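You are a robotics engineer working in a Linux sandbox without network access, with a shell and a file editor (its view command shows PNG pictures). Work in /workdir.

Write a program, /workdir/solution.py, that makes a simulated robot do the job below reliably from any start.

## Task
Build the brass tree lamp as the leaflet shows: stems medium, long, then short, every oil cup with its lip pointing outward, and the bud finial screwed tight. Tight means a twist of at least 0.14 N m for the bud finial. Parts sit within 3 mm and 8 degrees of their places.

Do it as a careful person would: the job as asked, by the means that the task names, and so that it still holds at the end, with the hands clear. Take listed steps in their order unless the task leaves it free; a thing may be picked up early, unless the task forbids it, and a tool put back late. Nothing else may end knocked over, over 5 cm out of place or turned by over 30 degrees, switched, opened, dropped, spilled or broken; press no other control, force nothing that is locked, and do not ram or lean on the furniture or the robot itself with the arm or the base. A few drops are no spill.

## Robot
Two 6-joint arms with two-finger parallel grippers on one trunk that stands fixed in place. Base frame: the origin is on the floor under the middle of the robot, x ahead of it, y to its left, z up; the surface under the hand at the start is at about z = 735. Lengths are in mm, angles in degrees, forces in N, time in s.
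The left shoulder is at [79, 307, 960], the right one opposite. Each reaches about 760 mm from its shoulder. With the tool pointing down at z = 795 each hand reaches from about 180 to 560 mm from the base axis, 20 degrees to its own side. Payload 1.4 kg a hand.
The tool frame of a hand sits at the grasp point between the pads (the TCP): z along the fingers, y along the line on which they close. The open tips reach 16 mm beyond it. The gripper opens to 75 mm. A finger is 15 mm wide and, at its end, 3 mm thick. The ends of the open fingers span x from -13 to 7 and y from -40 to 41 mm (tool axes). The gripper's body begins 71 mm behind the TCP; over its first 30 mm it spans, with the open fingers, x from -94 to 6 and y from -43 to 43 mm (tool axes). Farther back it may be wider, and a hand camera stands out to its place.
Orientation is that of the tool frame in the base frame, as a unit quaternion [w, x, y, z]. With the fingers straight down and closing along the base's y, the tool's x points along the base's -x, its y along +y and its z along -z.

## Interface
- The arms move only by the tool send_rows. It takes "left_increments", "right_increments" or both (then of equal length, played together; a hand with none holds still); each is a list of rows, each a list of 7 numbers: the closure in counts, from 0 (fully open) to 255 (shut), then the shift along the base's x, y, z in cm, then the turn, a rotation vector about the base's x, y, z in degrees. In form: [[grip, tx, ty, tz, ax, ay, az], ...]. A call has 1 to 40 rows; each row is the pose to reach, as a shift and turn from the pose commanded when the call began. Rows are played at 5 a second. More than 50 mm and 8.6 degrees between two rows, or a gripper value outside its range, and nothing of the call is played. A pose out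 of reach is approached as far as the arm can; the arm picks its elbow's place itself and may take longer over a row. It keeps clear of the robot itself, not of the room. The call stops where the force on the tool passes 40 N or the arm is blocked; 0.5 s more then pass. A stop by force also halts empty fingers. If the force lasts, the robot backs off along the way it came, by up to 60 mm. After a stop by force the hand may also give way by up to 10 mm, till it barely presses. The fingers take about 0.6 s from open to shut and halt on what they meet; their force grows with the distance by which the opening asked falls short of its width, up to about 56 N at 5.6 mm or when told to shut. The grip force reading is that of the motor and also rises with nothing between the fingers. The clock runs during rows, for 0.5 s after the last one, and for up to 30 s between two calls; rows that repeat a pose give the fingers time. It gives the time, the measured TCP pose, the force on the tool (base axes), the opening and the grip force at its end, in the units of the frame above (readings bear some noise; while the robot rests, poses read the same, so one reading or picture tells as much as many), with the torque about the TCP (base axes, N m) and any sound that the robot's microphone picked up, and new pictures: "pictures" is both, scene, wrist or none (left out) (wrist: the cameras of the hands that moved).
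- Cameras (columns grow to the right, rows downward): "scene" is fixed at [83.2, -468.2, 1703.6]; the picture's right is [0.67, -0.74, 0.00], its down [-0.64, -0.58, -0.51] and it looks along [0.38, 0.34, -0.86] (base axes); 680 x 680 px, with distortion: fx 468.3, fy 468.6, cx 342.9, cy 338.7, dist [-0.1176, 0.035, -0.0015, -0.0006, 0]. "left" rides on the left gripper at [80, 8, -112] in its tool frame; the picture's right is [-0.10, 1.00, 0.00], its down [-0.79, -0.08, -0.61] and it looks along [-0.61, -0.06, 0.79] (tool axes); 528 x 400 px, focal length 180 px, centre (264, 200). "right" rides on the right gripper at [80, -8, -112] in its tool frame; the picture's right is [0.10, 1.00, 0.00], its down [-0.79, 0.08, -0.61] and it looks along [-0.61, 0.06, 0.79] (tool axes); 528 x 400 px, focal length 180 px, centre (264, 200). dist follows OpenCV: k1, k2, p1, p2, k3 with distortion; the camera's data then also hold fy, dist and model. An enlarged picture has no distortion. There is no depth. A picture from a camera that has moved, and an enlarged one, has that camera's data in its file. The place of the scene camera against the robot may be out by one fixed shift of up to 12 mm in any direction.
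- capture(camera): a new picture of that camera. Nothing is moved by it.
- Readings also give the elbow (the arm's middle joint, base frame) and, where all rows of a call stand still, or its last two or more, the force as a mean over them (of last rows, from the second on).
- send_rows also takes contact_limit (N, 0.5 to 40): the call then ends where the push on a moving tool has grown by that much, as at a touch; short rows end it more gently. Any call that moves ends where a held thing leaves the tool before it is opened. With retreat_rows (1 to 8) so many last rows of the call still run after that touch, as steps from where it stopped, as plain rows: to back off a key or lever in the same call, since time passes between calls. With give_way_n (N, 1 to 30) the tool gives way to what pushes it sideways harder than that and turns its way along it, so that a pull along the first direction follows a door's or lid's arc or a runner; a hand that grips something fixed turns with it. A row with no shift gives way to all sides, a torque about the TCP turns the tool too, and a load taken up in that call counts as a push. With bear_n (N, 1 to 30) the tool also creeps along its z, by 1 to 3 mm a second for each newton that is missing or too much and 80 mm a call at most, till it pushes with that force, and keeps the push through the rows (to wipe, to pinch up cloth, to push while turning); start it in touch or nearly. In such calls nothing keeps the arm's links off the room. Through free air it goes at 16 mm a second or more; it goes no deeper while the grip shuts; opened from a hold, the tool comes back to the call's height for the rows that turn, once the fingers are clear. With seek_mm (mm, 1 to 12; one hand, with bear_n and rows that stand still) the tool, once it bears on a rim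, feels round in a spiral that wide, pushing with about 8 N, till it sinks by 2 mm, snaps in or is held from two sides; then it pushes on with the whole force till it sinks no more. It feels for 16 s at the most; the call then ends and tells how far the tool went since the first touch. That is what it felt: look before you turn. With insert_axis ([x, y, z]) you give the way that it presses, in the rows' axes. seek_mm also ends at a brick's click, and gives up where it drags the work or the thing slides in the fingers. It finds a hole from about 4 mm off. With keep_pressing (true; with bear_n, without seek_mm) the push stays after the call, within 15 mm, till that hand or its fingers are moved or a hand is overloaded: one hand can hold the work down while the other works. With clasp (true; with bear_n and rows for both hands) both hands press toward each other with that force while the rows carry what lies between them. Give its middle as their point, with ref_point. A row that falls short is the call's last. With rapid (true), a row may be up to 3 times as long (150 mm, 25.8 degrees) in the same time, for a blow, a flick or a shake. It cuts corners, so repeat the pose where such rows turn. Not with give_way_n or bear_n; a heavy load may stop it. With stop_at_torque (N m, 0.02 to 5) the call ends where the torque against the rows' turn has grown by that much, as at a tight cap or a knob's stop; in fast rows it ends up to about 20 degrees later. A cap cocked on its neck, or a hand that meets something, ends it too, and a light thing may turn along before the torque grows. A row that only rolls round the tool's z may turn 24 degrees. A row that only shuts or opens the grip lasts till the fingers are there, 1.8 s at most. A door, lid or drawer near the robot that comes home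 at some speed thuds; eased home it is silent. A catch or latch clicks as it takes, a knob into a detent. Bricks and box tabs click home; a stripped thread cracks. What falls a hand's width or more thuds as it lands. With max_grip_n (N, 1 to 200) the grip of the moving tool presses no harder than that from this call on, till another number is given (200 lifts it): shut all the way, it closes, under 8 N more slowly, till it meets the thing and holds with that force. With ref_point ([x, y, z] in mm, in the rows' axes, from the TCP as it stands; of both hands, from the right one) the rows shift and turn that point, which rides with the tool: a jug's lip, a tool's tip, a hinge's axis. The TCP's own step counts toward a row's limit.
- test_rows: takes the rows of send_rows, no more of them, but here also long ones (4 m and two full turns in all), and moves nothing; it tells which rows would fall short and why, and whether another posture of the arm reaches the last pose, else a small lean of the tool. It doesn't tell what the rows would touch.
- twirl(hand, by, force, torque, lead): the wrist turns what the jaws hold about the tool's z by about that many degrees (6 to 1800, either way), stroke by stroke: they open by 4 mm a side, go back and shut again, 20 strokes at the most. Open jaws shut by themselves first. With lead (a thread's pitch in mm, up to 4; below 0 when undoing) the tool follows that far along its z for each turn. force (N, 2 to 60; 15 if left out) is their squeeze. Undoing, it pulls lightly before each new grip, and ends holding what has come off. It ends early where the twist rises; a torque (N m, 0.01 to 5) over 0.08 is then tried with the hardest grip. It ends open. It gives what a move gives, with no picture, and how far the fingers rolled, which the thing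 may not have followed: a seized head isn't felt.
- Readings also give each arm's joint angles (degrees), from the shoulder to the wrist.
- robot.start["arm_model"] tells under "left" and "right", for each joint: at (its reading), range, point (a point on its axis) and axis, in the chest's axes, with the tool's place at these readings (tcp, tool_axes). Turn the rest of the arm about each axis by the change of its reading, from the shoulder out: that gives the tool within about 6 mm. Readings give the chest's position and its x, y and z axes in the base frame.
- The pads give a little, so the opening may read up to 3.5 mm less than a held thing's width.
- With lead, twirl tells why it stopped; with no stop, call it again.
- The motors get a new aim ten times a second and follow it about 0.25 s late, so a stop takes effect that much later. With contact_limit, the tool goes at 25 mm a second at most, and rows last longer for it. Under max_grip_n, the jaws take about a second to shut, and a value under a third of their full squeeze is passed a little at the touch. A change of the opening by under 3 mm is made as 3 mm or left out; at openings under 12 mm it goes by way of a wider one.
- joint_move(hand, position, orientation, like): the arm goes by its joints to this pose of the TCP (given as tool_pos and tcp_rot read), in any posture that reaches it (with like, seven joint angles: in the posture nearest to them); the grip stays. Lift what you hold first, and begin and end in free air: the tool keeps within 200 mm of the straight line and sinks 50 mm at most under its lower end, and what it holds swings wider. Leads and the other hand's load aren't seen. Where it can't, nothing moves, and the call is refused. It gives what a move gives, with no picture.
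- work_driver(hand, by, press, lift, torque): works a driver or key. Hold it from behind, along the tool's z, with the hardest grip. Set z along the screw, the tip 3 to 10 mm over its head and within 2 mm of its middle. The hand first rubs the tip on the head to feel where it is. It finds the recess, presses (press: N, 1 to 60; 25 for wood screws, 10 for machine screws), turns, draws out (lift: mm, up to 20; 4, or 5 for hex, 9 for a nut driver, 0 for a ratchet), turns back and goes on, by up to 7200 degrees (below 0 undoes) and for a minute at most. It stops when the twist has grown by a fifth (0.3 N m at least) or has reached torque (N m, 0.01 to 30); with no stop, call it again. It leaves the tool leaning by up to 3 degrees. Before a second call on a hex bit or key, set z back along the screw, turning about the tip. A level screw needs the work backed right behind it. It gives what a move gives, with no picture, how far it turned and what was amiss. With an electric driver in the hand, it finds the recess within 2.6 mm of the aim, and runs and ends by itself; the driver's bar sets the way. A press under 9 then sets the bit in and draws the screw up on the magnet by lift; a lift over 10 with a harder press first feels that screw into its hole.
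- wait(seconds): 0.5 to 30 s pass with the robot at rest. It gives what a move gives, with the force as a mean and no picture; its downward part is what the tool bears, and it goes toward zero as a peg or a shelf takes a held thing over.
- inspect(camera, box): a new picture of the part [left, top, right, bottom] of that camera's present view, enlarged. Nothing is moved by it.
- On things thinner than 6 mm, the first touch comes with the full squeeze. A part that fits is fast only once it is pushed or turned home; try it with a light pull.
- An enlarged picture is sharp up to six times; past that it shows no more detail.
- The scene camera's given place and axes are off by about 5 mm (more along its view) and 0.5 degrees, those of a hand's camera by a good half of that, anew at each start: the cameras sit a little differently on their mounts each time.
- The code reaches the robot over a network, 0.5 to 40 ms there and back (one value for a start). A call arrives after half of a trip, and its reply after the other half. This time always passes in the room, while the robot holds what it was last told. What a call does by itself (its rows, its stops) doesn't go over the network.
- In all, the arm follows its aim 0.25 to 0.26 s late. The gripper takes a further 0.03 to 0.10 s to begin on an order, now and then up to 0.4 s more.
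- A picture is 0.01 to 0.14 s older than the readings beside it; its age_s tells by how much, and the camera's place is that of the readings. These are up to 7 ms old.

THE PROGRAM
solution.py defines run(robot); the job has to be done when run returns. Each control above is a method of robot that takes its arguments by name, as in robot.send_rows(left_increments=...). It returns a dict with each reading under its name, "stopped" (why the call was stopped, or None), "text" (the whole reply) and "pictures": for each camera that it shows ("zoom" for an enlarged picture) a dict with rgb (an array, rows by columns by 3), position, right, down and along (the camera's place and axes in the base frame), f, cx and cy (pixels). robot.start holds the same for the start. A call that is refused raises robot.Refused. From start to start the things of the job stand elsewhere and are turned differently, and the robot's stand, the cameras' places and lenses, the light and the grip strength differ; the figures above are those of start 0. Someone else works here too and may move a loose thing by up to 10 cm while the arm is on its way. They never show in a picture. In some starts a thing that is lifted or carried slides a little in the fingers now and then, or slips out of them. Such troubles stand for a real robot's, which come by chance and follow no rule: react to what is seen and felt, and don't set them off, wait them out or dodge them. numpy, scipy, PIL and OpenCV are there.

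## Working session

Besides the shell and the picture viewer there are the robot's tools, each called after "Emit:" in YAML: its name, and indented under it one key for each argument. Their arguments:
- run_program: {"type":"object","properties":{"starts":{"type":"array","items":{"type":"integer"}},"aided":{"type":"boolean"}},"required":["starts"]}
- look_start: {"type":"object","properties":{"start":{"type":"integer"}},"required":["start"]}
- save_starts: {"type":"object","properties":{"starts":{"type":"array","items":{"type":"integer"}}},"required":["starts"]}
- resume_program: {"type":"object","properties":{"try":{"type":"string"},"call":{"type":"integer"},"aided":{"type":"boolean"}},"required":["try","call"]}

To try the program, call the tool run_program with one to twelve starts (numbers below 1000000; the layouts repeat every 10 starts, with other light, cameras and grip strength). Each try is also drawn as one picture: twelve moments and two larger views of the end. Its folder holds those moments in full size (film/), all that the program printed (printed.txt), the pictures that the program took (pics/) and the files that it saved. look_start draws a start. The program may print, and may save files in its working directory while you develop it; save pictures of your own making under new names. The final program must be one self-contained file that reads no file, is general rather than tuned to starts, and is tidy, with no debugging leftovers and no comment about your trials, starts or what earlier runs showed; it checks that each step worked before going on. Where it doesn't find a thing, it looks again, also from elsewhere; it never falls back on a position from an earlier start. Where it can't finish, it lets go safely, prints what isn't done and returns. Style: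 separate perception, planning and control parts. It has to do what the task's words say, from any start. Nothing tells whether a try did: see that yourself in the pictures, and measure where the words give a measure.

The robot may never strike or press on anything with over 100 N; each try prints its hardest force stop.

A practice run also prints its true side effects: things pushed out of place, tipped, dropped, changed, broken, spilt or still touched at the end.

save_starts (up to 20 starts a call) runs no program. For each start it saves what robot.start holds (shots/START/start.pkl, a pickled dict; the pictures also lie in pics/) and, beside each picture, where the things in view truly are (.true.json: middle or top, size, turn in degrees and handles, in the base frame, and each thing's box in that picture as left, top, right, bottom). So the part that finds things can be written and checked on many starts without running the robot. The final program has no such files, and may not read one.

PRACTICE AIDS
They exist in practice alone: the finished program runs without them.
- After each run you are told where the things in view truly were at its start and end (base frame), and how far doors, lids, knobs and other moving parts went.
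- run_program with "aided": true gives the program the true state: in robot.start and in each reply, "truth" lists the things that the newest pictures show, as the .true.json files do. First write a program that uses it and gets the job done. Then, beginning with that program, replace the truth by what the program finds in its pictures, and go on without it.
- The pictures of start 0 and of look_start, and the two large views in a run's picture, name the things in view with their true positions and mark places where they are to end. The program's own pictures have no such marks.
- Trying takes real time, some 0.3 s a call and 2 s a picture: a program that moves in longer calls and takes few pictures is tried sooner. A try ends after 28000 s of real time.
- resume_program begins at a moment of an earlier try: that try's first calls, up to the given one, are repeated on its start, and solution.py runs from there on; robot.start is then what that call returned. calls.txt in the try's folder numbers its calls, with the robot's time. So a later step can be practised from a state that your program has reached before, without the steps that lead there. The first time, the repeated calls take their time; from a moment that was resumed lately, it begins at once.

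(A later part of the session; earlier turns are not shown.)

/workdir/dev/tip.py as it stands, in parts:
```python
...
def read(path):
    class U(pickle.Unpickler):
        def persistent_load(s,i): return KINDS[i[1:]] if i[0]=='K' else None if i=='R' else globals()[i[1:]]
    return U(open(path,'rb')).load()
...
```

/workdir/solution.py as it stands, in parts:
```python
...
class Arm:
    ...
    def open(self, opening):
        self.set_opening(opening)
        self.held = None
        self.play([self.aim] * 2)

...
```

View /workdir/runs/041_start2404/film.png

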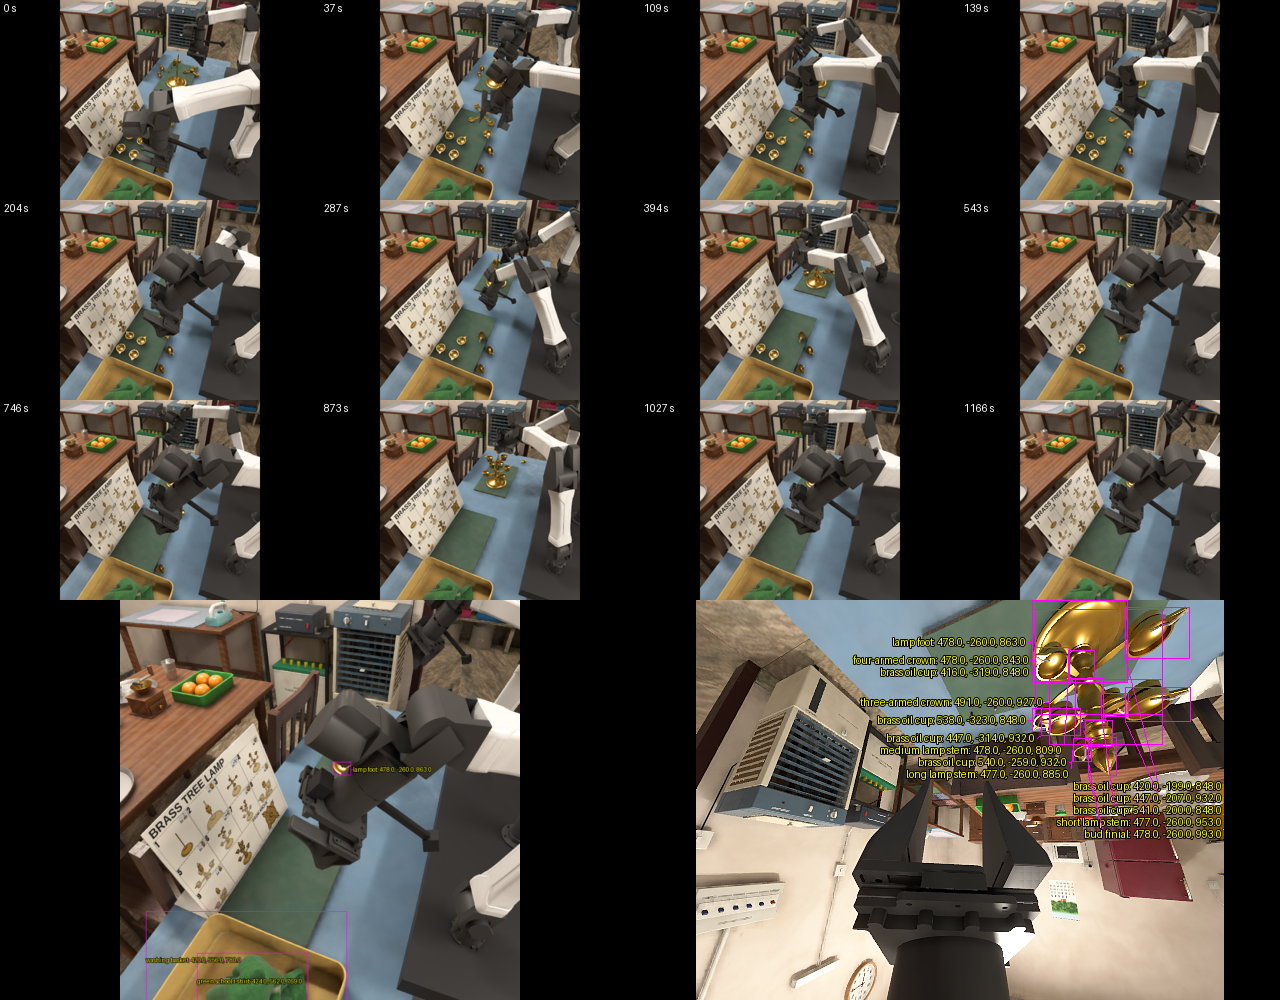

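Emit:
run_program:
  starts: [3010,3121,3232,3343,3454,3565,3676,3787,3898,3909,4012,4124]

```text
start 3010: the program ran to its end; ended at 1173 s after 798 calls; force stops 0; side effects: none; picture: runs/042_start3010/film.png
truly, at the start (base frame, mm): medium lamp stem middle [669.0, -376.0, 757.0], turned -153.0 degrees; four-armed crown middle [520.0, 140.0, 759.0], turned -90.0 degrees; brass oil cup middle [391.0, 344.0, 760.0], turned 2.0 degrees; brass oil cup middle [487.0, 366.0, 760.0], turned 100.0 degrees; brass oil cup middle [561.0, 360.0, 760.0], turned 110.0 degrees; brass oil cup middle [390.0, 212.0, 760.0], turned 175.0 degrees; long lamp stem middle [637.0, -515.0, 750.0], turned 88.0 degrees; three-armed crown middle [428.0, -476.0, 759.0], turned -12.0 degrees; brass oil cup middle [360.0, 303.0, 751.0], turned 46.0 degrees; brass oil cup middle [486.0, 275.0, 760.0], turned -110.0 degrees; brass oil cup middle [563.0, 272.0, 760.0], turned -30.0 degrees; short lamp stem middle [551.0, -473.0, 761.0], turned -163.0 degrees; bud finial middle [672.0, -294.0, 748.0], turned -57.0 degrees; green school t-shirt middle [423.0, 561.0, 769.0], its own corners (two of the hem, then the upper outer ends) [[436.0, 528.0, 745.0], [440.0, 554.0, 740.0], [508.0, 619.0, 740.0], [321.0, 534.0, 740.0]], the middle of its top edge [405.0, 605.0, 741.0], 22% lying open; washing basket middle [420.0, 555.0, 780.0], turned 0.0 degrees; lamp foot middle [478.0, -260.0, 863.0], turned -90.0 degrees
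truly, at the end (base frame, mm): medium lamp stem middle [476.0, -260.0, 809.0], turned -158.0 degrees; four-armed crown middle [476.0, -260.0, 843.0], turned -180.0 degrees; brass oil cup middle [538.0, -258.0, 932.0], turned 1.0 degrees; brass oil cup middle [417.0, -320.0, 848.0], turned -135.0 degrees; brass oil cup middle [445.0, -205.0, 932.0], turned 120.0 degrees; brass oil cup middle [537.0, -199.0, 848.0], turned 43.0 degrees; long lamp stem middle [477.0, -259.0, 885.0], turned -73.0 degrees; three-armed crown middle [469.0, -247.0, 927.0], turned 31.0 degrees; brass oil cup middle [447.0, -313.0, 932.0], turned -119.0 degrees; brass oil cup middle [416.0, -199.0, 848.0], turned 135.0 degrees; brass oil cup middle [537.0, -321.0, 848.0], turned -46.0 degrees; short lamp stem middle [476.0, -259.0, 953.0], turned -137.0 degrees; bud finial middle [477.0, -260.0, 993.0], turned -20.0 degrees; green school t-shirt middle [423.0, 561.0, 769.0], its own corners (two of the hem, then the upper outer ends) [[436.0, 528.0, 745.0], [440.0, 554.0, 740.0], [508.0, 619.0, 740.0], [321.0, 534.0, 740.0]], the middle of its top edge [405.0, 605.0, 741.0], 22% lying open; washing basket middle [420.0, 555.0, 780.0], turned 0.0 degrees; lamp parts board middle [488.0, 230.0, 741.0], turned -90.0 degrees
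Setback in setting a cup on the four-armed crown: the oil cup is not under the hand
The lamp is built and the finial is tight.

start 3121: the program ran to its end; ended at 1118 s after 744 calls; force stops 0; side effects: none; picture: runs/042_start3121/film.png
truly, at the start (base frame, mm): medium lamp stem middle [626.0, -260.0, 757.0], turned 176.0 degrees; four-armed crown middle [499.0, 242.0, 759.0], turned -90.0 degrees; brass oil cup middle [396.0, 462.0, 760.0], turned 60.0 degrees; brass oil cup middle [467.0, 468.0, 760.0], turned 100.0 degrees; brass oil cup middle [541.0, 463.0, 760.0], turned 110.0 degrees; brass oil cup middle [378.0, 207.0, 760.0], turned 30.0 degrees; long lamp stem middle [516.0, -315.0, 777.0], turned 2.0 degrees; three-armed crown middle [405.0, -378.0, 759.0], turned -77.0 degrees; brass oil cup middle [381.0, 315.0, 760.0], turned 158.0 degrees; brass oil cup middle [378.0, 381.0, 760.0], turned 0.0 degrees; brass oil cup middle [542.0, 374.0, 760.0], turned -30.0 degrees; short lamp stem middle [558.0, -461.0, 751.0], turned -176.0 degrees; bud finial middle [588.0, -143.0, 760.0], turned -126.0 degrees; washing basket middle [420.0, 655.0, 780.0], turned 0.0 degrees; green school t-shirt middle [423.0, 661.0, 769.0], its own corners (two of the hem, then the upper outer ends) [[436.0, 628.0, 745.0], [440.0, 654.0, 740.0], [508.0, 719.0, 740.0], [321.0, 634.0, 740.0]], the middle of its top edge [405.0, 705.0, 741.0], 22% lying open; lamp parts board middle [467.0, 332.0, 741.0], turned -90.0 degrees
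truly, at the end (base frame, mm): medium lamp stem middle [477.0, -160.0, 809.0], turned 174.0 degrees; four-armed crown middle [478.0, -160.0, 843.0], turned -180.0 degrees; brass oil cup middle [540.0, -158.0, 932.0], turned 0.0 degrees; brass oil cup middle [446.0, -106.0, 932.0], turned 122.0 degrees; brass oil cup middle [448.0, -214.0, 932.0], turned -120.0 degrees; brass oil cup middle [537.0, -98.0, 848.0], turned 46.0 degrees; long lamp stem middle [478.0, -160.0, 885.0], turned 26.0 degrees; three-armed crown middle [492.0, -160.0, 927.0], turned -89.0 degrees; brass oil cup middle [417.0, -100.0, 848.0], turned 135.0 degrees; brass oil cup middle [538.0, -220.0, 848.0], turned -47.0 degrees; brass oil cup middle [417.0, -222.0, 848.0], turned -134.0 degrees; short lamp stem middle [478.0, -160.0, 953.0], turned 104.0 degrees; bud finial middle [478.0, -160.0, 993.0], turned -106.0 degrees; lamp parts board middle [467.0, 332.0, 741.0], turned -90.0 degrees; leaflet middle [662.0, 307.0, 882.0], turned -90.0 degrees; lamp work board middle [488.0, -230.0, 747.0], turned -90.0 degrees
Setback in fitting the three-armed crown: the three-armed crown is not under the hand
The lamp is built and the finial is tight.

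start 3232: the program ran to its end; ended at 1406 s after 939 calls; force stops 0; side effects: none; picture: runs/042_start3232/film.png
truly, at the start (base frame, mm): medium lamp stem middle [627.0, -308.0, 757.0], turned -52.0 degrees; four-armed crown middle [520.0, 90.0, 759.0], turned -90.0 degrees; brass oil cup middle [356.0, 339.0, 747.0], turned 55.0 degrees; brass oil cup middle [445.0, 304.0, 760.0], turned 176.0 degrees; brass oil cup middle [561.0, 310.0, 760.0], turned 110.0 degrees; brass oil cup middle [390.0, 46.0, 760.0], turned -81.0 degrees; long lamp stem middle [493.0, -492.0, 777.0], turned -43.0 degrees; three-armed crown middle [369.0, -536.0, 759.0], turned 159.0 degrees; brass oil cup middle [414.0, 219.0, 760.0], turned -80.0 degrees; brass oil cup middle [486.0, 225.0, 760.0], turned -110.0 degrees; brass oil cup middle [563.0, 222.0, 760.0], turned -30.0 degrees; short lamp stem middle [641.0, -552.0, 751.0], turned -99.0 degrees; bud finial middle [668.0, -220.0, 748.0], turned -67.0 degrees; green school t-shirt middle [423.0, 511.0, 769.0], its own corners (two of the hem, then the upper outer ends) [[436.0, 478.0, 745.0], [440.0, 504.0, 740.0], [508.0, 569.0, 740.0], [321.0, 484.0, 740.0]], the middle of its top edge [405.0, 555.0, 741.0], 22% lying open; washing basket middle [420.0, 505.0, 780.0], turned 0.0 degrees; lamp foot middle [478.0, -310.0, 863.0], turned -90.0 degrees
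truly, at the end (base frame, mm): medium lamp stem middle [476.0, -310.0, 809.0], turned -6.0 degrees; four-armed crown middle [477.0, -310.0, 843.0], turned -179.0 degrees; brass oil cup middle [445.0, -256.0, 932.0], turned 120.0 degrees; brass oil cup middle [537.0, -370.0, 848.0], turned -45.0 degrees; brass oil cup middle [538.0, -309.0, 932.0], turned 1.0 degrees; brass oil cup middle [446.0, -363.0, 932.0], turned -119.0 degrees; long lamp stem middle [477.0, -310.0, 885.0], turned -13.0 degrees; three-armed crown middle [470.0, -322.0, 927.0], turned 151.0 degrees; brass oil cup middle [417.0, -371.0, 848.0], turned -134.0 degrees; brass oil cup middle [537.0, -250.0, 848.0], turned 45.0 degrees; brass oil cup middle [415.0, -251.0, 848.0], turned 136.0 degrees; short lamp stem middle [477.0, -310.0, 953.0], turned 28.0 degrees; bud finial middle [477.0, -310.0, 993.0], turned -49.0 degrees; green school t-shirt middle [423.0, 511.0, 769.0], its own corners (two of the hem, then the upper outer ends) [[436.0, 478.0, 745.0], [440.0, 504.0, 740.0], [508.0, 569.0, 740.0], [321.0, 484.0, 740.0]], the middle of its top edge [405.0, 555.0, 741.0], 22% lying open; washing basket middle [420.0, 505.0, 780.0], turned 0.0 degrees; lamp foot middle [477.0, -310.0, 863.0], turned -90.0 degrees
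Setback in fitting the four-armed crown: the fingers did not close on the bud finial
Setback in setting a cup on the four-armed crown: the oil cup slipped out of the fingers
Setback in setting a cup on the three-armed crown: the oil cup is not where it was
Setback in setting a cup on the three-armed crown: the oil cup is not where it was
Setback in setting a cup on the three-armed crown: the oil cup slipped out of the fingers
Setback in setting a cup on the three-armed crown: the oil cup needs another grasp
The lamp is built and the finial is tight.

start 3343: the program ran to its end; ended at 1157 s after 742 calls; force stops 0; side effects: none; picture: runs/042_start3343/film.png
truly, at the start (base frame, mm): medium lamp stem middle [622.0, -316.0, 757.0], turned 39.0 degrees; four-armed crown middle [520.0, 90.0, 759.0], turned -90.0 degrees; brass oil cup middle [370.0, 315.0, 760.0], turned -172.0 degrees; brass oil cup middle [455.0, 308.0, 760.0], turned 136.0 degrees; brass oil cup middle [561.0, 310.0, 760.0], turned 110.0 degrees; brass oil cup middle [389.0, 61.0, 760.0], turned 163.0 degrees; long lamp stem middle [592.0, -483.0, 777.0], turned 171.0 degrees; three-armed crown middle [461.0, -531.0, 759.0], turned -69.0 degrees; brass oil cup middle [349.0, 203.0, 747.0], turned -76.0 degrees; brass oil cup middle [469.0, 209.0, 760.0], turned 148.0 degrees; brass oil cup middle [563.0, 222.0, 760.0], turned -30.0 degrees; short lamp stem middle [573.0, -540.0, 761.0], turned -90.0 degrees; bud finial middle [573.0, -220.0, 773.0], turned -90.0 degrees; lamp foot middle [478.0, -310.0, 863.0], turned -90.0 degrees; green school t-shirt middle [423.0, 511.0, 769.0], its own corners (two of the hem, then the upper outer ends) [[436.0, 478.0,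 745.0], [440.0, 504.0, 740.0], [508.0, 569.0, 740.0], [321.0, 484.0, 740.0]], the middle of its top edge [405.0, 555.0, 741.0], 22% lying open; washing basket middle [420.0, 505.0, 780.0], turned 0.0 degrees
truly, at the end (base frame, mm): medium lamp stem middle [477.0, -310.0, 809.0], turned 83.0 degrees; four-armed crown middle [477.0, -310.0, 843.0], turned -180.0 degrees; brass oil cup middle [538.0, -309.0, 932.0], turned 0.0 degrees; brass oil cup middle [417.0, -250.0, 848.0], turned 135.0 degrees; brass oil cup middle [445.0, -257.0, 932.0], turned 121.0 degrees; brass oil cup middle [537.0, -250.0, 848.0], turned 46.0 degrees; long lamp stem middle [477.0, -310.0, 885.0], turned -170.0 degrees; three-armed crown middle [491.0, -310.0, 927.0], turned -89.0 degrees; brass oil cup middle [446.0, -364.0, 932.0], turned -120.0 degrees; brass oil cup middle [417.0, -371.0, 848.0], turned -135.0 degrees; brass oil cup middle [538.0, -371.0, 848.0], turned -47.0 degrees; short lamp stem middle [477.0, -310.0, 953.0], turned -62.0 degrees; bud finial middle [478.0, -310.0, 993.0], turned 60.0 degrees; green school t-shirt middle [423.0, 511.0, 769.0], its own corners (two of the hem, then the upper outer ends) [[436.0, 478.0, 745.0], [440.0, 504.0, 740.0], [508.0, 569.0, 740.0], [321.0, 484.0, 740.0]], the middle of its top edge [405.0, 555.0, 741.0], 22% lying open; washing basket middle [420.0, 505.0, 780.0], turned 0.0 degrees; lamp foot middle [478.0, -310.0, 863.0], turned -90.0 degrees
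Setback in setting a cup on the four-armed crown: the fingers did not close on the oil cup
Setback in setting a cup on the three-armed crown: no way to set the oil cup down
The lamp is built and the finial is tight.

start 3454: the program ran to its end; ended at 1165 s after 797 calls; force stops 0; side effects: none; picture: runs/042_start3454/film.png
truly, at the start (base frame, mm): medium lamp stem middle [637.0, -380.0, 757.0], turned -36.0 degrees; four-armed crown middle [452.0, 62.0, 759.0], turned 97.0 degrees; brass oil cup middle [352.0, 372.0, 747.0], turned -95.0 degrees; brass oil cup middle [487.0, 366.0, 760.0], turned 100.0 degrees; brass oil cup middle [561.0, 360.0, 760.0], turned 110.0 degrees; brass oil cup middle [380.0, 196.0, 760.0], turned 120.0 degrees; long lamp stem middle [560.0, -467.0, 777.0], turned 139.0 degrees; three-armed crown middle [407.0, -448.0, 759.0], turned -179.0 degrees; brass oil cup middle [343.0, 275.0, 747.0], turned 168.0 degrees; brass oil cup middle [486.0, 275.0, 760.0], turned -110.0 degrees; brass oil cup middle [563.0, 272.0, 760.0], turned -30.0 degrees; short lamp stem middle [547.0, -548.0, 751.0], turned 167.0 degrees; bud finial middle [625.0, -298.0, 748.0], turned 122.0 degrees; lamp foot middle [478.0, -260.0, 863.0], turned -90.0 degrees; green school t-shirt middle [423.0, 561.0, 769.0], its own corners (two of the hem, then the upper outer ends) [[436.0, 528.0, 745.0], [440.0, 554.0, 740.0], [508.0, 619.0, 740.0], [321.0, 534.0, 740.0]], the middle of its top edge [405.0, 605.0, 741.0], 22% lying open; washing basket middle [420.0, 555.0, 780.0], turned 0.0 degrees
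truly, at the end (base frame, mm): medium lamp stem middle [478.0, -261.0, 809.0], turned -37.0 degrees; four-armed crown middle [478.0, -261.0, 843.0], turned 89.0 degrees; brass oil cup middle [447.0, -316.0, 932.0], turned -119.0 degrees; brass oil cup middle [417.0, -322.0, 848.0], turned -135.0 degrees; brass oil cup middle [446.0, -207.0, 932.0], turned 121.0 degrees; brass oil cup middle [539.0, -201.0, 848.0], turned 46.0 degrees; long lamp stem middle [478.0, -261.0, 885.0], turned 80.0 degrees; three-armed crown middle [492.0, -260.0, 927.0], turned -89.0 degrees; brass oil cup middle [540.0, -259.0, 932.0], turned 1.0 degrees; brass oil cup middle [418.0, -199.0, 848.0], turned 136.0 degrees; brass oil cup middle [538.0, -322.0, 848.0], turned -46.0 degrees; short lamp stem middle [478.0, -261.0, 953.0], turned 158.0 degrees; bud finial middle [478.0, -261.0, 993.0], turned -43.0 degrees; green school t-shirt middle [423.0, 561.0, 769.0], its own corners (two of the hem, then the upper outer ends) [[436.0, 528.0, 745.0], [440.0, 554.0, 740.0], [508.0, 619.0, 740.0], [321.0, 534.0, 740.0]], the middle of its top edge [405.0, 605.0, 741.0], 22% lying open; washing basket middle [420.0, 555.0, 780.0], turned 0.0 degrees; lamp foot middle [478.0, -261.0, 863.0], turned -90.0 degrees
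Setback in setting a cup on the three-armed crown: the oil cup needs another grasp
Setback in setting a cup on the three-armed crown: the oil cup slipped out of the fingers
The lamp is built and the finial is tight.

start 3565: the program ran to its end; ended at 1106 s after 750 calls; force stops 0; side effects: none; picture: runs/042_start3565/film.png
truly, at the start (base frame, mm): medium lamp stem middle [624.0, -253.0, 757.0], turned 11.0 degrees; four-armed crown middle [520.0, 190.0, 759.0], turned -90.0 degrees; brass oil cup middle [416.0, 410.0, 760.0], turned 60.0 degrees; brass oil cup middle [487.0, 416.0, 760.0], turned 100.0 degrees; brass oil cup middle [561.0, 410.0, 760.0], turned 110.0 degrees; brass oil cup middle [385.0, 154.0, 760.0], turned 43.0 degrees; long lamp stem middle [343.0, -342.0, 750.0], turned -89.0 degrees; three-armed crown middle [482.0, -438.0, 759.0], turned 121.0 degrees; brass oil cup middle [352.0, 319.0, 747.0], turned -95.0 degrees; brass oil cup middle [459.0, 307.0, 760.0], turned 160.0 degrees; brass oil cup middle [563.0, 322.0, 760.0], turned -30.0 degrees; short lamp stem middle [640.0, -457.0, 751.0], turned -78.0 degrees; bud finial middle [586.0, -154.0, 760.0], turned 170.0 degrees; lamp foot middle [478.0, -210.0, 863.0], turned -90.0 degrees; lamp work board middle [488.0, -280.0, 747.0], turned -90.0 degrees; green school t-shirt middle [423.0, 611.0, 769.0], its own corners (two of the hem, then the upper outer ends) [[436.0, 578.0, 745.0], [440.0, 604.0, 740.0], [508.0, 669.0, 740.0], [321.0, 584.0, 740.0]], the middle of its top edge [405.0, 655.0, 741.0], 22% lying open
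truly, at the end (base frame, mm): medium lamp stem middle [479.0, -210.0, 809.0], turned 5.0 degrees; four-armed crown middle [479.0, -210.0, 843.0], turned -89.0 degrees; brass oil cup middle [541.0, -208.0, 932.0], turned 1.0 degrees; brass oil cup middle [419.0, -271.0, 848.0], turned -134.0 degrees; brass oil cup middle [450.0, -264.0, 932.0], turned -119.0 degrees; brass oil cup middle [539.0, -149.0, 848.0], turned 45.0 degrees; long lamp stem middle [479.0, -210.0, 885.0], turned -99.0 degrees; three-armed crown middle [472.0, -222.0, 927.0], turned 151.0 degrees; brass oil cup middle [447.0, -157.0, 932.0], turned 121.0 degrees; brass oil cup middle [418.0, -150.0, 848.0], turned 135.0 degrees; brass oil cup middle [541.0, -270.0, 848.0], turned -46.0 degrees; short lamp stem middle [479.0, -210.0, 953.0], turned 75.0 degrees; bud finial middle [480.0, -210.0, 993.0], turned -49.0 degrees; lamp parts board middle [488.0, 280.0, 741.0], turned -90.0 degrees; green school t-shirt middle [423.0, 611.0, 769.0], its own corners (two of the hem, then the upper outer ends) [[436.0, 578.0, 745.0], [440.0, 604.0, 740.0], [508.0, 669.0, 740.0], [321.0, 584.0, 740.0]], the middle of its top edge [405.0, 655.0, 741.0], 22% lying open; washing basket middle [420.0, 605.0, 780.0], turned 0.0 degrees
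Setback in fitting the four-armed crown: the four-armed crown needs another grasp
The lamp is built and the finial is tight.

start 3676: the program ran to its end; ended at 1127 s after 756 calls; force stops 0; side effects: none; picture: runs/042_start3676/film.png
truly, at the start (base frame, mm): medium lamp stem middle [646.0, -322.0, 757.0], turned -5.0 degrees; four-armed crown middle [520.0, 140.0, 759.0], turned -90.0 degrees; brass oil cup middle [406.0, 339.0, 760.0], turned 150.0 degrees; brass oil cup middle [487.0, 366.0, 760.0], turned 100.0 degrees; brass oil cup middle [561.0, 360.0, 760.0], turned 110.0 degrees; brass oil cup middle [393.0, 112.0, 760.0], turned -15.0 degrees; long lamp stem middle [573.0, -425.0, 777.0], turned -90.0 degrees; three-armed crown middle [448.0, -499.0, 759.0], turned -128.0 degrees; brass oil cup middle [400.0, 224.0, 760.0], turned 45.0 degrees; brass oil cup middle [486.0, 275.0, 760.0], turned -110.0 degrees; brass oil cup middle [563.0, 272.0, 760.0], turned -30.0 degrees; short lamp stem middle [573.0, -490.0, 761.0], turned -90.0 degrees; bud finial middle [669.0, -210.0, 748.0], turned -31.0 degrees; lamp foot middle [478.0, -260.0, 863.0], turned -90.0 degrees; lamp work board middle [488.0, -330.0, 747.0], turned -90.0 degrees; lamp parts board middle [488.0, 230.0, 741.0], turned -90.0 degrees
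truly, at the end (base frame, mm): medium lamp stem middle [476.0, -260.0, 809.0], turned -22.0 degrees; four-armed crown middle [476.0, -260.0, 843.0], turned -179.0 degrees; brass oil cup middle [414.0, -200.0, 848.0], turned 135.0 degrees; brass oil cup middle [415.0, -322.0, 848.0], turned -134.0 degrees; brass oil cup middle [444.0, -314.0, 932.0], turned -119.0 degrees; brass oil cup middle [536.0, -198.0, 848.0], turned 46.0 degrees; long lamp stem middle [476.0, -260.0, 885.0], turned -60.0 degrees; three-armed crown middle [490.0, -260.0, 927.0], turned -90.0 degrees; brass oil cup middle [445.0, -206.0, 932.0], turned 119.0 degrees; brass oil cup middle [538.0, -260.0, 932.0], turned 0.0 degrees; brass oil cup middle [536.0, -319.0, 848.0], turned -46.0 degrees; short lamp stem middle [476.0, -260.0, 953.0], turned -69.0 degrees; bud finial middle [476.0, -260.0, 993.0], turned -41.0 degrees; green school t-shirt middle [423.0, 561.0, 769.0], its own corners (two of the hem, then the upper outer ends) [[436.0, 528.0, 745.0], [440.0, 554.0, 740.0], [508.0, 619.0, 740.0], [321.0, 534.0, 740.0]], the middle of its top edge [405.0, 605.0, 741.0], 22% lying open; washing basket middle [420.0, 555.0, 780.0], turned 0.0 degrees; lamp foot middle [476.0, -260.0, 863.0], turned -90.0 degrees
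The lamp is built and the finial is tight.

start 3787: the program ran to its end; ended at 1189 s after 820 calls; force stops 0; side effects: none; picture: runs/042_start3787/film.png
truly, at the start (base frame, mm): medium lamp stem middle [642.0, -250.0, 753.0], turned -125.0 degrees; four-armed crown middle [520.0, 140.0, 759.0], turned -90.0 degrees; brass oil cup middle [416.0, 360.0, 760.0], turned 60.0 degrees; brass oil cup middle [487.0, 366.0, 760.0], turned 100.0 degrees; brass oil cup middle [561.0, 360.0, 760.0], turned 110.0 degrees; brass oil cup middle [398.0, 84.0, 760.0], turned -155.0 degrees; long lamp stem middle [573.0, -425.0, 777.0], turned -90.0 degrees; three-armed crown middle [442.0, -451.0, 759.0], turned -23.0 degrees; brass oil cup middle [349.0, 273.0, 747.0], turned -128.0 degrees; brass oil cup middle [486.0, 275.0, 760.0], turned -110.0 degrees; brass oil cup middle [563.0, 259.0, 760.0], turned -180.0 degrees; short lamp stem middle [342.0, -344.0, 751.0], turned 97.0 degrees; bud finial middle [616.0, -358.0, 752.0], turned 2.0 degrees; lamp foot middle [478.0, -260.0, 863.0], turned -90.0 degrees; green school t-shirt middle [423.0, 561.0, 769.0], its own corners (two of the hem, then the upper outer ends) [[436.0, 528.0, 745.0], [440.0, 554.0, 740.0], [508.0, 619.0, 740.0], [321.0, 534.0, 740.0]], the middle of its top edge [405.0, 605.0, 741.0], 22% lying open; washing basket middle [420.0, 555.0, 780.0], turned 0.0 degrees
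truly, at the end (base frame, mm): medium lamp stem middle [478.0, -260.0, 809.0], turned -161.0 degrees; four-armed crown middle [478.0, -260.0, 843.0], turned -180.0 degrees; brass oil cup middle [540.0, -259.0, 932.0], turned 1.0 degrees; brass oil cup middle [418.0, -321.0, 848.0], turned -130.0 degrees; brass oil cup middle [447.0, -206.0, 932.0], turned 120.0 degrees; brass oil cup middle [539.0, -320.0, 848.0], turned -47.0 degrees; long lamp stem middle [478.0, -260.0, 885.0], turned -63.0 degrees; three-armed crown middle [471.0, -248.0, 927.0], turned 31.0 degrees; brass oil cup middle [449.0, -314.0, 932.0], turned -119.0 degrees; brass oil cup middle [416.0, -200.0, 848.0], turned 135.0 degrees; brass oil cup middle [539.0, -199.0, 848.0], turned 45.0 degrees; short lamp stem middle [478.0, -260.0, 953.0], turned -11.0 degrees; bud finial middle [478.0, -260.0, 993.0], turned -24.0 degrees; green school t-shirt middle [423.0, 561.0, 769.0], its own corners (two of the hem, then the upper outer ends) [[436.0, 528.0, 745.0], [440.0, 554.0, 740.0], [508.0, 619.0, 740.0], [321.0, 534.0, 740.0]], the middle of its top edge [405.0, 605.0, 741.0], 22% lying open; washing basket middle [420.0, 555.0, 780.0], turned 0.0 degrees; lamp foot middle [478.0, -260.0, 863.0], turned -90.0 degrees
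Setback in setting a cup on the four-armed crown: the oil cup is not under the hand
The lamp is built and the finial is tight.

start 3898: the program ran to its end; ended at 1180 s after 798 calls; force stops 0; side effects: none; picture: runs/042_start3898/film.png
truly, at the start (base frame, mm): medium lamp stem middle [646.0, -233.0, 753.0], turned 91.0 degrees; four-armed crown middle [516.0, 241.0, 759.0], turned -87.0 degrees; brass oil cup middle [401.0, 456.0, 760.0], turned 63.0 degrees; brass oil cup middle [472.0, 465.0, 760.0], turned 103.0 degrees; brass oil cup middle [546.0, 463.0, 760.0], turned 113.0 degrees; brass oil cup middle [380.0, 192.0, 760.0], turned 157.0 degrees; long lamp stem middle [482.0, -424.0, 777.0], turned 86.0 degrees; three-armed crown middle [451.0, -323.0, 759.0], turned -180.0 degrees; brass oil cup middle [380.0, 330.0, 760.0], turned 51.0 degrees; brass oil cup middle [475.0, 374.0, 760.0], turned -107.0 degrees; brass oil cup middle [552.0, 375.0, 760.0], turned -27.0 degrees; short lamp stem middle [573.0, -390.0, 761.0], turned -90.0 degrees; bud finial middle [654.0, -175.0, 748.0], turned -111.0 degrees; lamp parts board middle [480.0, 329.0, 741.0], turned -87.0 degrees; lamp work board middle [488.0, -230.0, 747.0], turned -90.0 degrees; lamp foot middle [478.0, -160.0, 863.0], turned -90.0 degrees
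truly, at the end (base frame, mm): medium lamp stem middle [476.0, -161.0, 809.0], turned 29.0 degrees; four-armed crown middle [476.0, -161.0, 843.0], turned -179.0 degrees; brass oil cup middle [537.0, -159.0, 932.0], turned 2.0 degrees; brass oil cup middle [444.0, -108.0, 932.0], turned 121.0 degrees; brass oil cup middle [447.0, -216.0, 932.0], turned -120.0 degrees; brass oil cup middle [535.0, -99.0, 848.0], turned 45.0 degrees; long lamp stem middle [476.0, -161.0, 885.0], turned 121.0 degrees; three-armed crown middle [469.0, -173.0, 927.0], turned 151.0 degrees; brass oil cup middle [537.0, -220.0, 848.0], turned -46.0 degrees; brass oil cup middle [415.0, -101.0, 848.0], turned 135.0 degrees; brass oil cup middle [415.0, -223.0, 848.0], turned -134.0 degrees; short lamp stem middle [476.0, -161.0, 953.0], turned -22.0 degrees; bud finial middle [477.0, -161.0, 993.0], turned 55.0 degrees; lamp parts board middle [480.0, 329.0, 741.0], turned -87.0 degrees; leaflet middle [668.0, 320.0, 882.0], turned -90.0 degrees; lamp work board middle [487.0, -230.0, 747.0], turned -90.0 degrees
Setback in fitting the four-armed crown: the four-armed crown needs another grasp
Setback in setting a cup on the four-armed crown: the oil cup is not under the hand
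The lamp is built and the finial is tight.

start 3909: the program ran to its end; ended at 1125 s after 754 calls; force stops 0; side effects: none; picture: runs/042_start3909/film.png
truly, at the start (base frame, mm): medium lamp stem middle [592.0, -255.0, 769.0], turned 125.0 degrees; four-armed crown middle [520.0, 140.0, 759.0], turned -90.0 degrees; brass oil cup middle [416.0, 360.0, 760.0], turned 60.0 degrees; brass oil cup middle [487.0, 366.0, 760.0], turned 100.0 degrees; brass oil cup middle [561.0, 360.0, 760.0], turned 110.0 degrees; brass oil cup middle [391.0, 161.0, 760.0], turned -54.0 degrees; long lamp stem middle [563.0, -398.0, 777.0], turned -7.0 degrees; three-armed crown middle [413.0, -466.0, 759.0], turned 105.0 degrees; brass oil cup middle [351.0, 256.0, 747.0], turned -110.0 degrees; brass oil cup middle [486.0, 275.0, 760.0], turned -110.0 degrees; brass oil cup middle [563.0, 272.0, 760.0], turned -30.0 degrees; short lamp stem middle [594.0, -514.0, 761.0], turned -29.0 degrees; bud finial middle [655.0, -313.0, 748.0], turned 156.0 degrees; lamp parts board middle [488.0, 230.0, 741.0], turned -90.0 degrees; leaflet middle [669.0, 212.0, 882.0], turned -90.0 degrees; lamp work board middle [488.0, -330.0, 747.0], turned -90.0 degrees
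truly, at the end (base frame, mm): medium lamp stem middle [477.0, -260.0, 809.0], turned -177.0 degrees; four-armed crown middle [478.0, -261.0, 843.0], turned 179.0 degrees; brass oil cup middle [539.0, -258.0, 932.0], turned 2.0 degrees; brass oil cup middle [419.0, -199.0, 848.0], turned 133.0 degrees; brass oil cup middle [449.0, -315.0, 932.0], turned -117.0 degrees; brass oil cup middle [539.0, -201.0, 848.0], turned 46.0 degrees; long lamp stem middle [477.0, -261.0, 885.0], turned -64.0 degrees; three-armed crown middle [471.0, -273.0, 927.0], turned 152.0 degrees; brass oil cup middle [445.0, -208.0, 932.0], turned 123.0 degrees; brass oil cup middle [416.0, -319.0, 848.0], turned -137.0 degrees; brass oil cup middle [537.0, -322.0, 848.0], turned -47.0 degrees; short lamp stem middle [478.0, -261.0, 953.0], turned 79.0 degrees; bud finial middle [478.0, -261.0, 993.0], turned -14.0 degrees; green school t-shirt middle [423.0, 561.0, 769.0], its own corners (two of the hem, then the upper outer ends) [[436.0, 528.0, 745.0], [440.0, 554.0, 740.0], [508.0, 619.0, 740.0], [321.0, 534.0, 740.0]], the middle of its top edge [405.0, 605.0, 741.0], 22% lying open; washing basket middle [420.0, 555.0, 780.0], turned 0.0 degrees; lamp foot middle [478.0, -261.0, 863.0], turned -90.0 degrees
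Setback in setting a cup on the four-armed crown: the oil cup is not under the hand
The lamp is built and the finial is tight.

start 4012: the program ran to its end; ended at 1314 s after 896 calls; force stops 0; side effects: none; picture: runs/042_start4012/film.png
truly, at the start (base frame, mm): medium lamp stem middle [627.0, -308.0, 757.0], turned -52.0 degrees; four-armed crown middle [520.0, 90.0, 759.0], turned -90.0 degrees; brass oil cup middle [356.0, 339.0, 747.0], turned 55.0 degrees; brass oil cup middle [445.0, 304.0, 760.0], turned 176.0 degrees; brass oil cup middle [561.0, 310.0, 760.0], turned 110.0 degrees; brass oil cup middle [390.0, 46.0, 760.0], turned -81.0 degrees; long lamp stem middle [493.0, -492.0, 777.0], turned -43.0 degrees; three-armed crown middle [369.0, -536.0, 759.0], turned 159.0 degrees; brass oil cup middle [414.0, 219.0, 760.0], turned -80.0 degrees; brass oil cup middle [486.0, 225.0, 760.0], turned -110.0 degrees; brass oil cup middle [563.0, 222.0, 760.0], turned -30.0 degrees; short lamp stem middle [641.0, -552.0, 751.0], turned -99.0 degrees; bud finial middle [668.0, -220.0, 748.0], turned -67.0 degrees; lamp foot middle [478.0, -310.0, 863.0], turned -90.0 degrees; green school t-shirt middle [423.0, 511.0, 769.0], its own corners (two of the hem, then the upper outer ends) [[436.0, 478.0, 745.0], [440.0, 504.0, 740.0], [508.0, 569.0, 740.0], [321.0, 484.0, 740.0]], the middle of its top edge [405.0, 555.0, 741.0], 22% lying open; washing basket middle [420.0, 505.0, 780.0], turned 0.0 degrees
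truly, at the end (base frame, mm): medium lamp stem middle [478.0, -310.0, 809.0], turned -6.0 degrees; four-armed crown middle [478.0, -310.0, 843.0], turned -179.0 degrees; brass oil cup middle [447.0, -255.0, 932.0], turned 120.0 degrees; brass oil cup middle [537.0, -248.0, 848.0], turned 46.0 degrees; brass oil cup middle [539.0, -310.0, 932.0], turned 0.0 degrees; brass oil cup middle [540.0, -370.0, 848.0], turned -45.0 degrees; long lamp stem middle [478.0, -311.0, 885.0], turned -92.0 degrees; three-armed crown middle [471.0, -322.0, 927.0], turned 150.0 degrees; brass oil cup middle [447.0, -363.0, 932.0], turned -120.0 degrees; brass oil cup middle [416.0, -251.0, 848.0], turned 136.0 degrees; brass oil cup middle [418.0, -373.0, 848.0], turned -134.0 degrees; short lamp stem middle [478.0, -310.0, 953.0], turned 38.0 degrees; bud finial middle [478.0, -310.0, 993.0], turned -149.0 degrees; green school t-shirt middle [423.0, 511.0, 769.0], its own corners (two of the hem, then the upper outer ends) [[436.0, 478.0, 745.0], [440.0, 504.0, 740.0], [508.0, 569.0, 740.0], [321.0, 484.0, 740.0]], the middle of its top edge [405.0, 555.0, 741.0], 22% lying open; washing basket middle [420.0, 505.0, 780.0], turned 0.0 degrees; lamp foot middle [478.0, -310.0, 863.0], turned -90.0 degrees
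Setback in fitting the four-armed crown: the bud finial slipped out of the fingers
Setback in fitting the four-armed crown: the four-armed crown and its place are not to be seen
Setback in setting a cup on the four-armed crown: the oil cup slipped out of the fingers
Setback in setting a cup on the three-armed crown: the oil cup is not where it was
Setback in setting a cup on the three-armed crown: the oil cup is not where it was
The lamp is built and the finial is tight.

start 4124: the program ran to its end; ended at 1121 s after 758 calls; force stops 0; side effects: none; picture: runs/042_start4124/film.png
truly, at the start (base frame, mm): medium lamp stem middle [637.0, -380.0, 757.0], turned -36.0 degrees; four-armed crown middle [452.0, 62.0, 759.0], turned 97.0 degrees; brass oil cup middle [352.0, 372.0, 747.0], turned -95.0 degrees; brass oil cup middle [487.0, 366.0, 760.0], turned 100.0 degrees; brass oil cup middle [561.0, 360.0, 760.0], turned 110.0 degrees; brass oil cup middle [380.0, 196.0, 760.0], turned 120.0 degrees; long lamp stem middle [560.0, -467.0, 777.0], turned 139.0 degrees; three-armed crown middle [407.0, -448.0, 759.0], turned -179.0 degrees; brass oil cup middle [343.0, 275.0, 747.0], turned 168.0 degrees; brass oil cup middle [486.0, 275.0, 760.0], turned -110.0 degrees; brass oil cup middle [563.0, 272.0, 760.0], turned -30.0 degrees; short lamp stem middle [547.0, -548.0, 751.0], turned 167.0 degrees; bud finial middle [625.0, -298.0, 748.0], turned 122.0 degrees; lamp foot middle [478.0, -260.0, 863.0], turned -90.0 degrees; green school t-shirt middle [423.0, 561.0, 769.0], its own corners (two of the hem, then the upper outer ends) [[436.0, 528.0, 745.0], [440.0, 554.0, 740.0], [508.0, 619.0, 740.0], [321.0, 534.0, 740.0]],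 the middle of its top edge [405.0, 605.0, 741.0], 22% lying open; washing basket middle [420.0, 555.0, 780.0], turned 0.0 degrees
truly, at the end (base frame, mm): medium lamp stem middle [477.0, -260.0, 809.0], turned -61.0 degrees; four-armed crown middle [477.0, -260.0, 843.0], turned 91.0 degrees; brass oil cup middle [445.0, -315.0, 932.0], turned -120.0 degrees; brass oil cup middle [416.0, -323.0, 848.0], turned -134.0 degrees; brass oil cup middle [447.0, -207.0, 932.0], turned 119.0 degrees; brass oil cup middle [537.0, -199.0, 848.0], turned 44.0 degrees; long lamp stem middle [477.0, -260.0, 885.0], turned 87.0 degrees; three-armed crown middle [491.0, -261.0, 927.0], turned -90.0 degrees; brass oil cup middle [539.0, -261.0, 932.0], turned 0.0 degrees; brass oil cup middle [416.0, -201.0, 848.0], turned 135.0 degrees; brass oil cup middle [538.0, -320.0, 848.0], turned -47.0 degrees; short lamp stem middle [477.0, -261.0, 953.0], turned 155.0 degrees; bud finial middle [477.0, -260.0, 993.0], turned -39.0 degrees; green school t-shirt middle [423.0, 561.0, 769.0], its own corners (two of the hem, then the upper outer ends) [[436.0, 528.0, 745.0], [440.0, 554.0, 740.0], [508.0, 619.0, 740.0], [321.0, 534.0, 740.0]], the middle of its top edge [405.0, 605.0, 741.0], 22% lying open; washing basket middle [420.0, 555.0, 780.0], turned 0.0 degrees; lamp foot middle [477.0, -260.0, 863.0], turned -90.0 degrees
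Setback in setting a cup on the four-armed crown: the oil cup is not under the hand
Setback in setting a cup on the three-armed crown: the oil cup needs another grasp
The lamp is built and the finial is tight.
```

```bash
cd /workdir && cmp solution.py dev/final_v5.py && echo identical && python3 -c "import ast,sys; ast.parse(open('solution.py').read()); print('parses')" && wc -l solution.py && grep -nE "open\(|pickle|truth|imwrite|\.save\(|np\.load|DEBUG" solution.py | head
```

```text
identical
parses
2629 solution.py
348:    """Kinematics of one arm, with the errors that lie between its readings and the truth."""
1713:    def open(self, opening):
2100:            arm.open(move.opening)
2131:        arm.open(opening)
2287:        self.builder.open(self.builder.opening + 16)
2411:        builder.open(SCREW_OPENING)
2574:                arm.open(arm.opening + 16)
```

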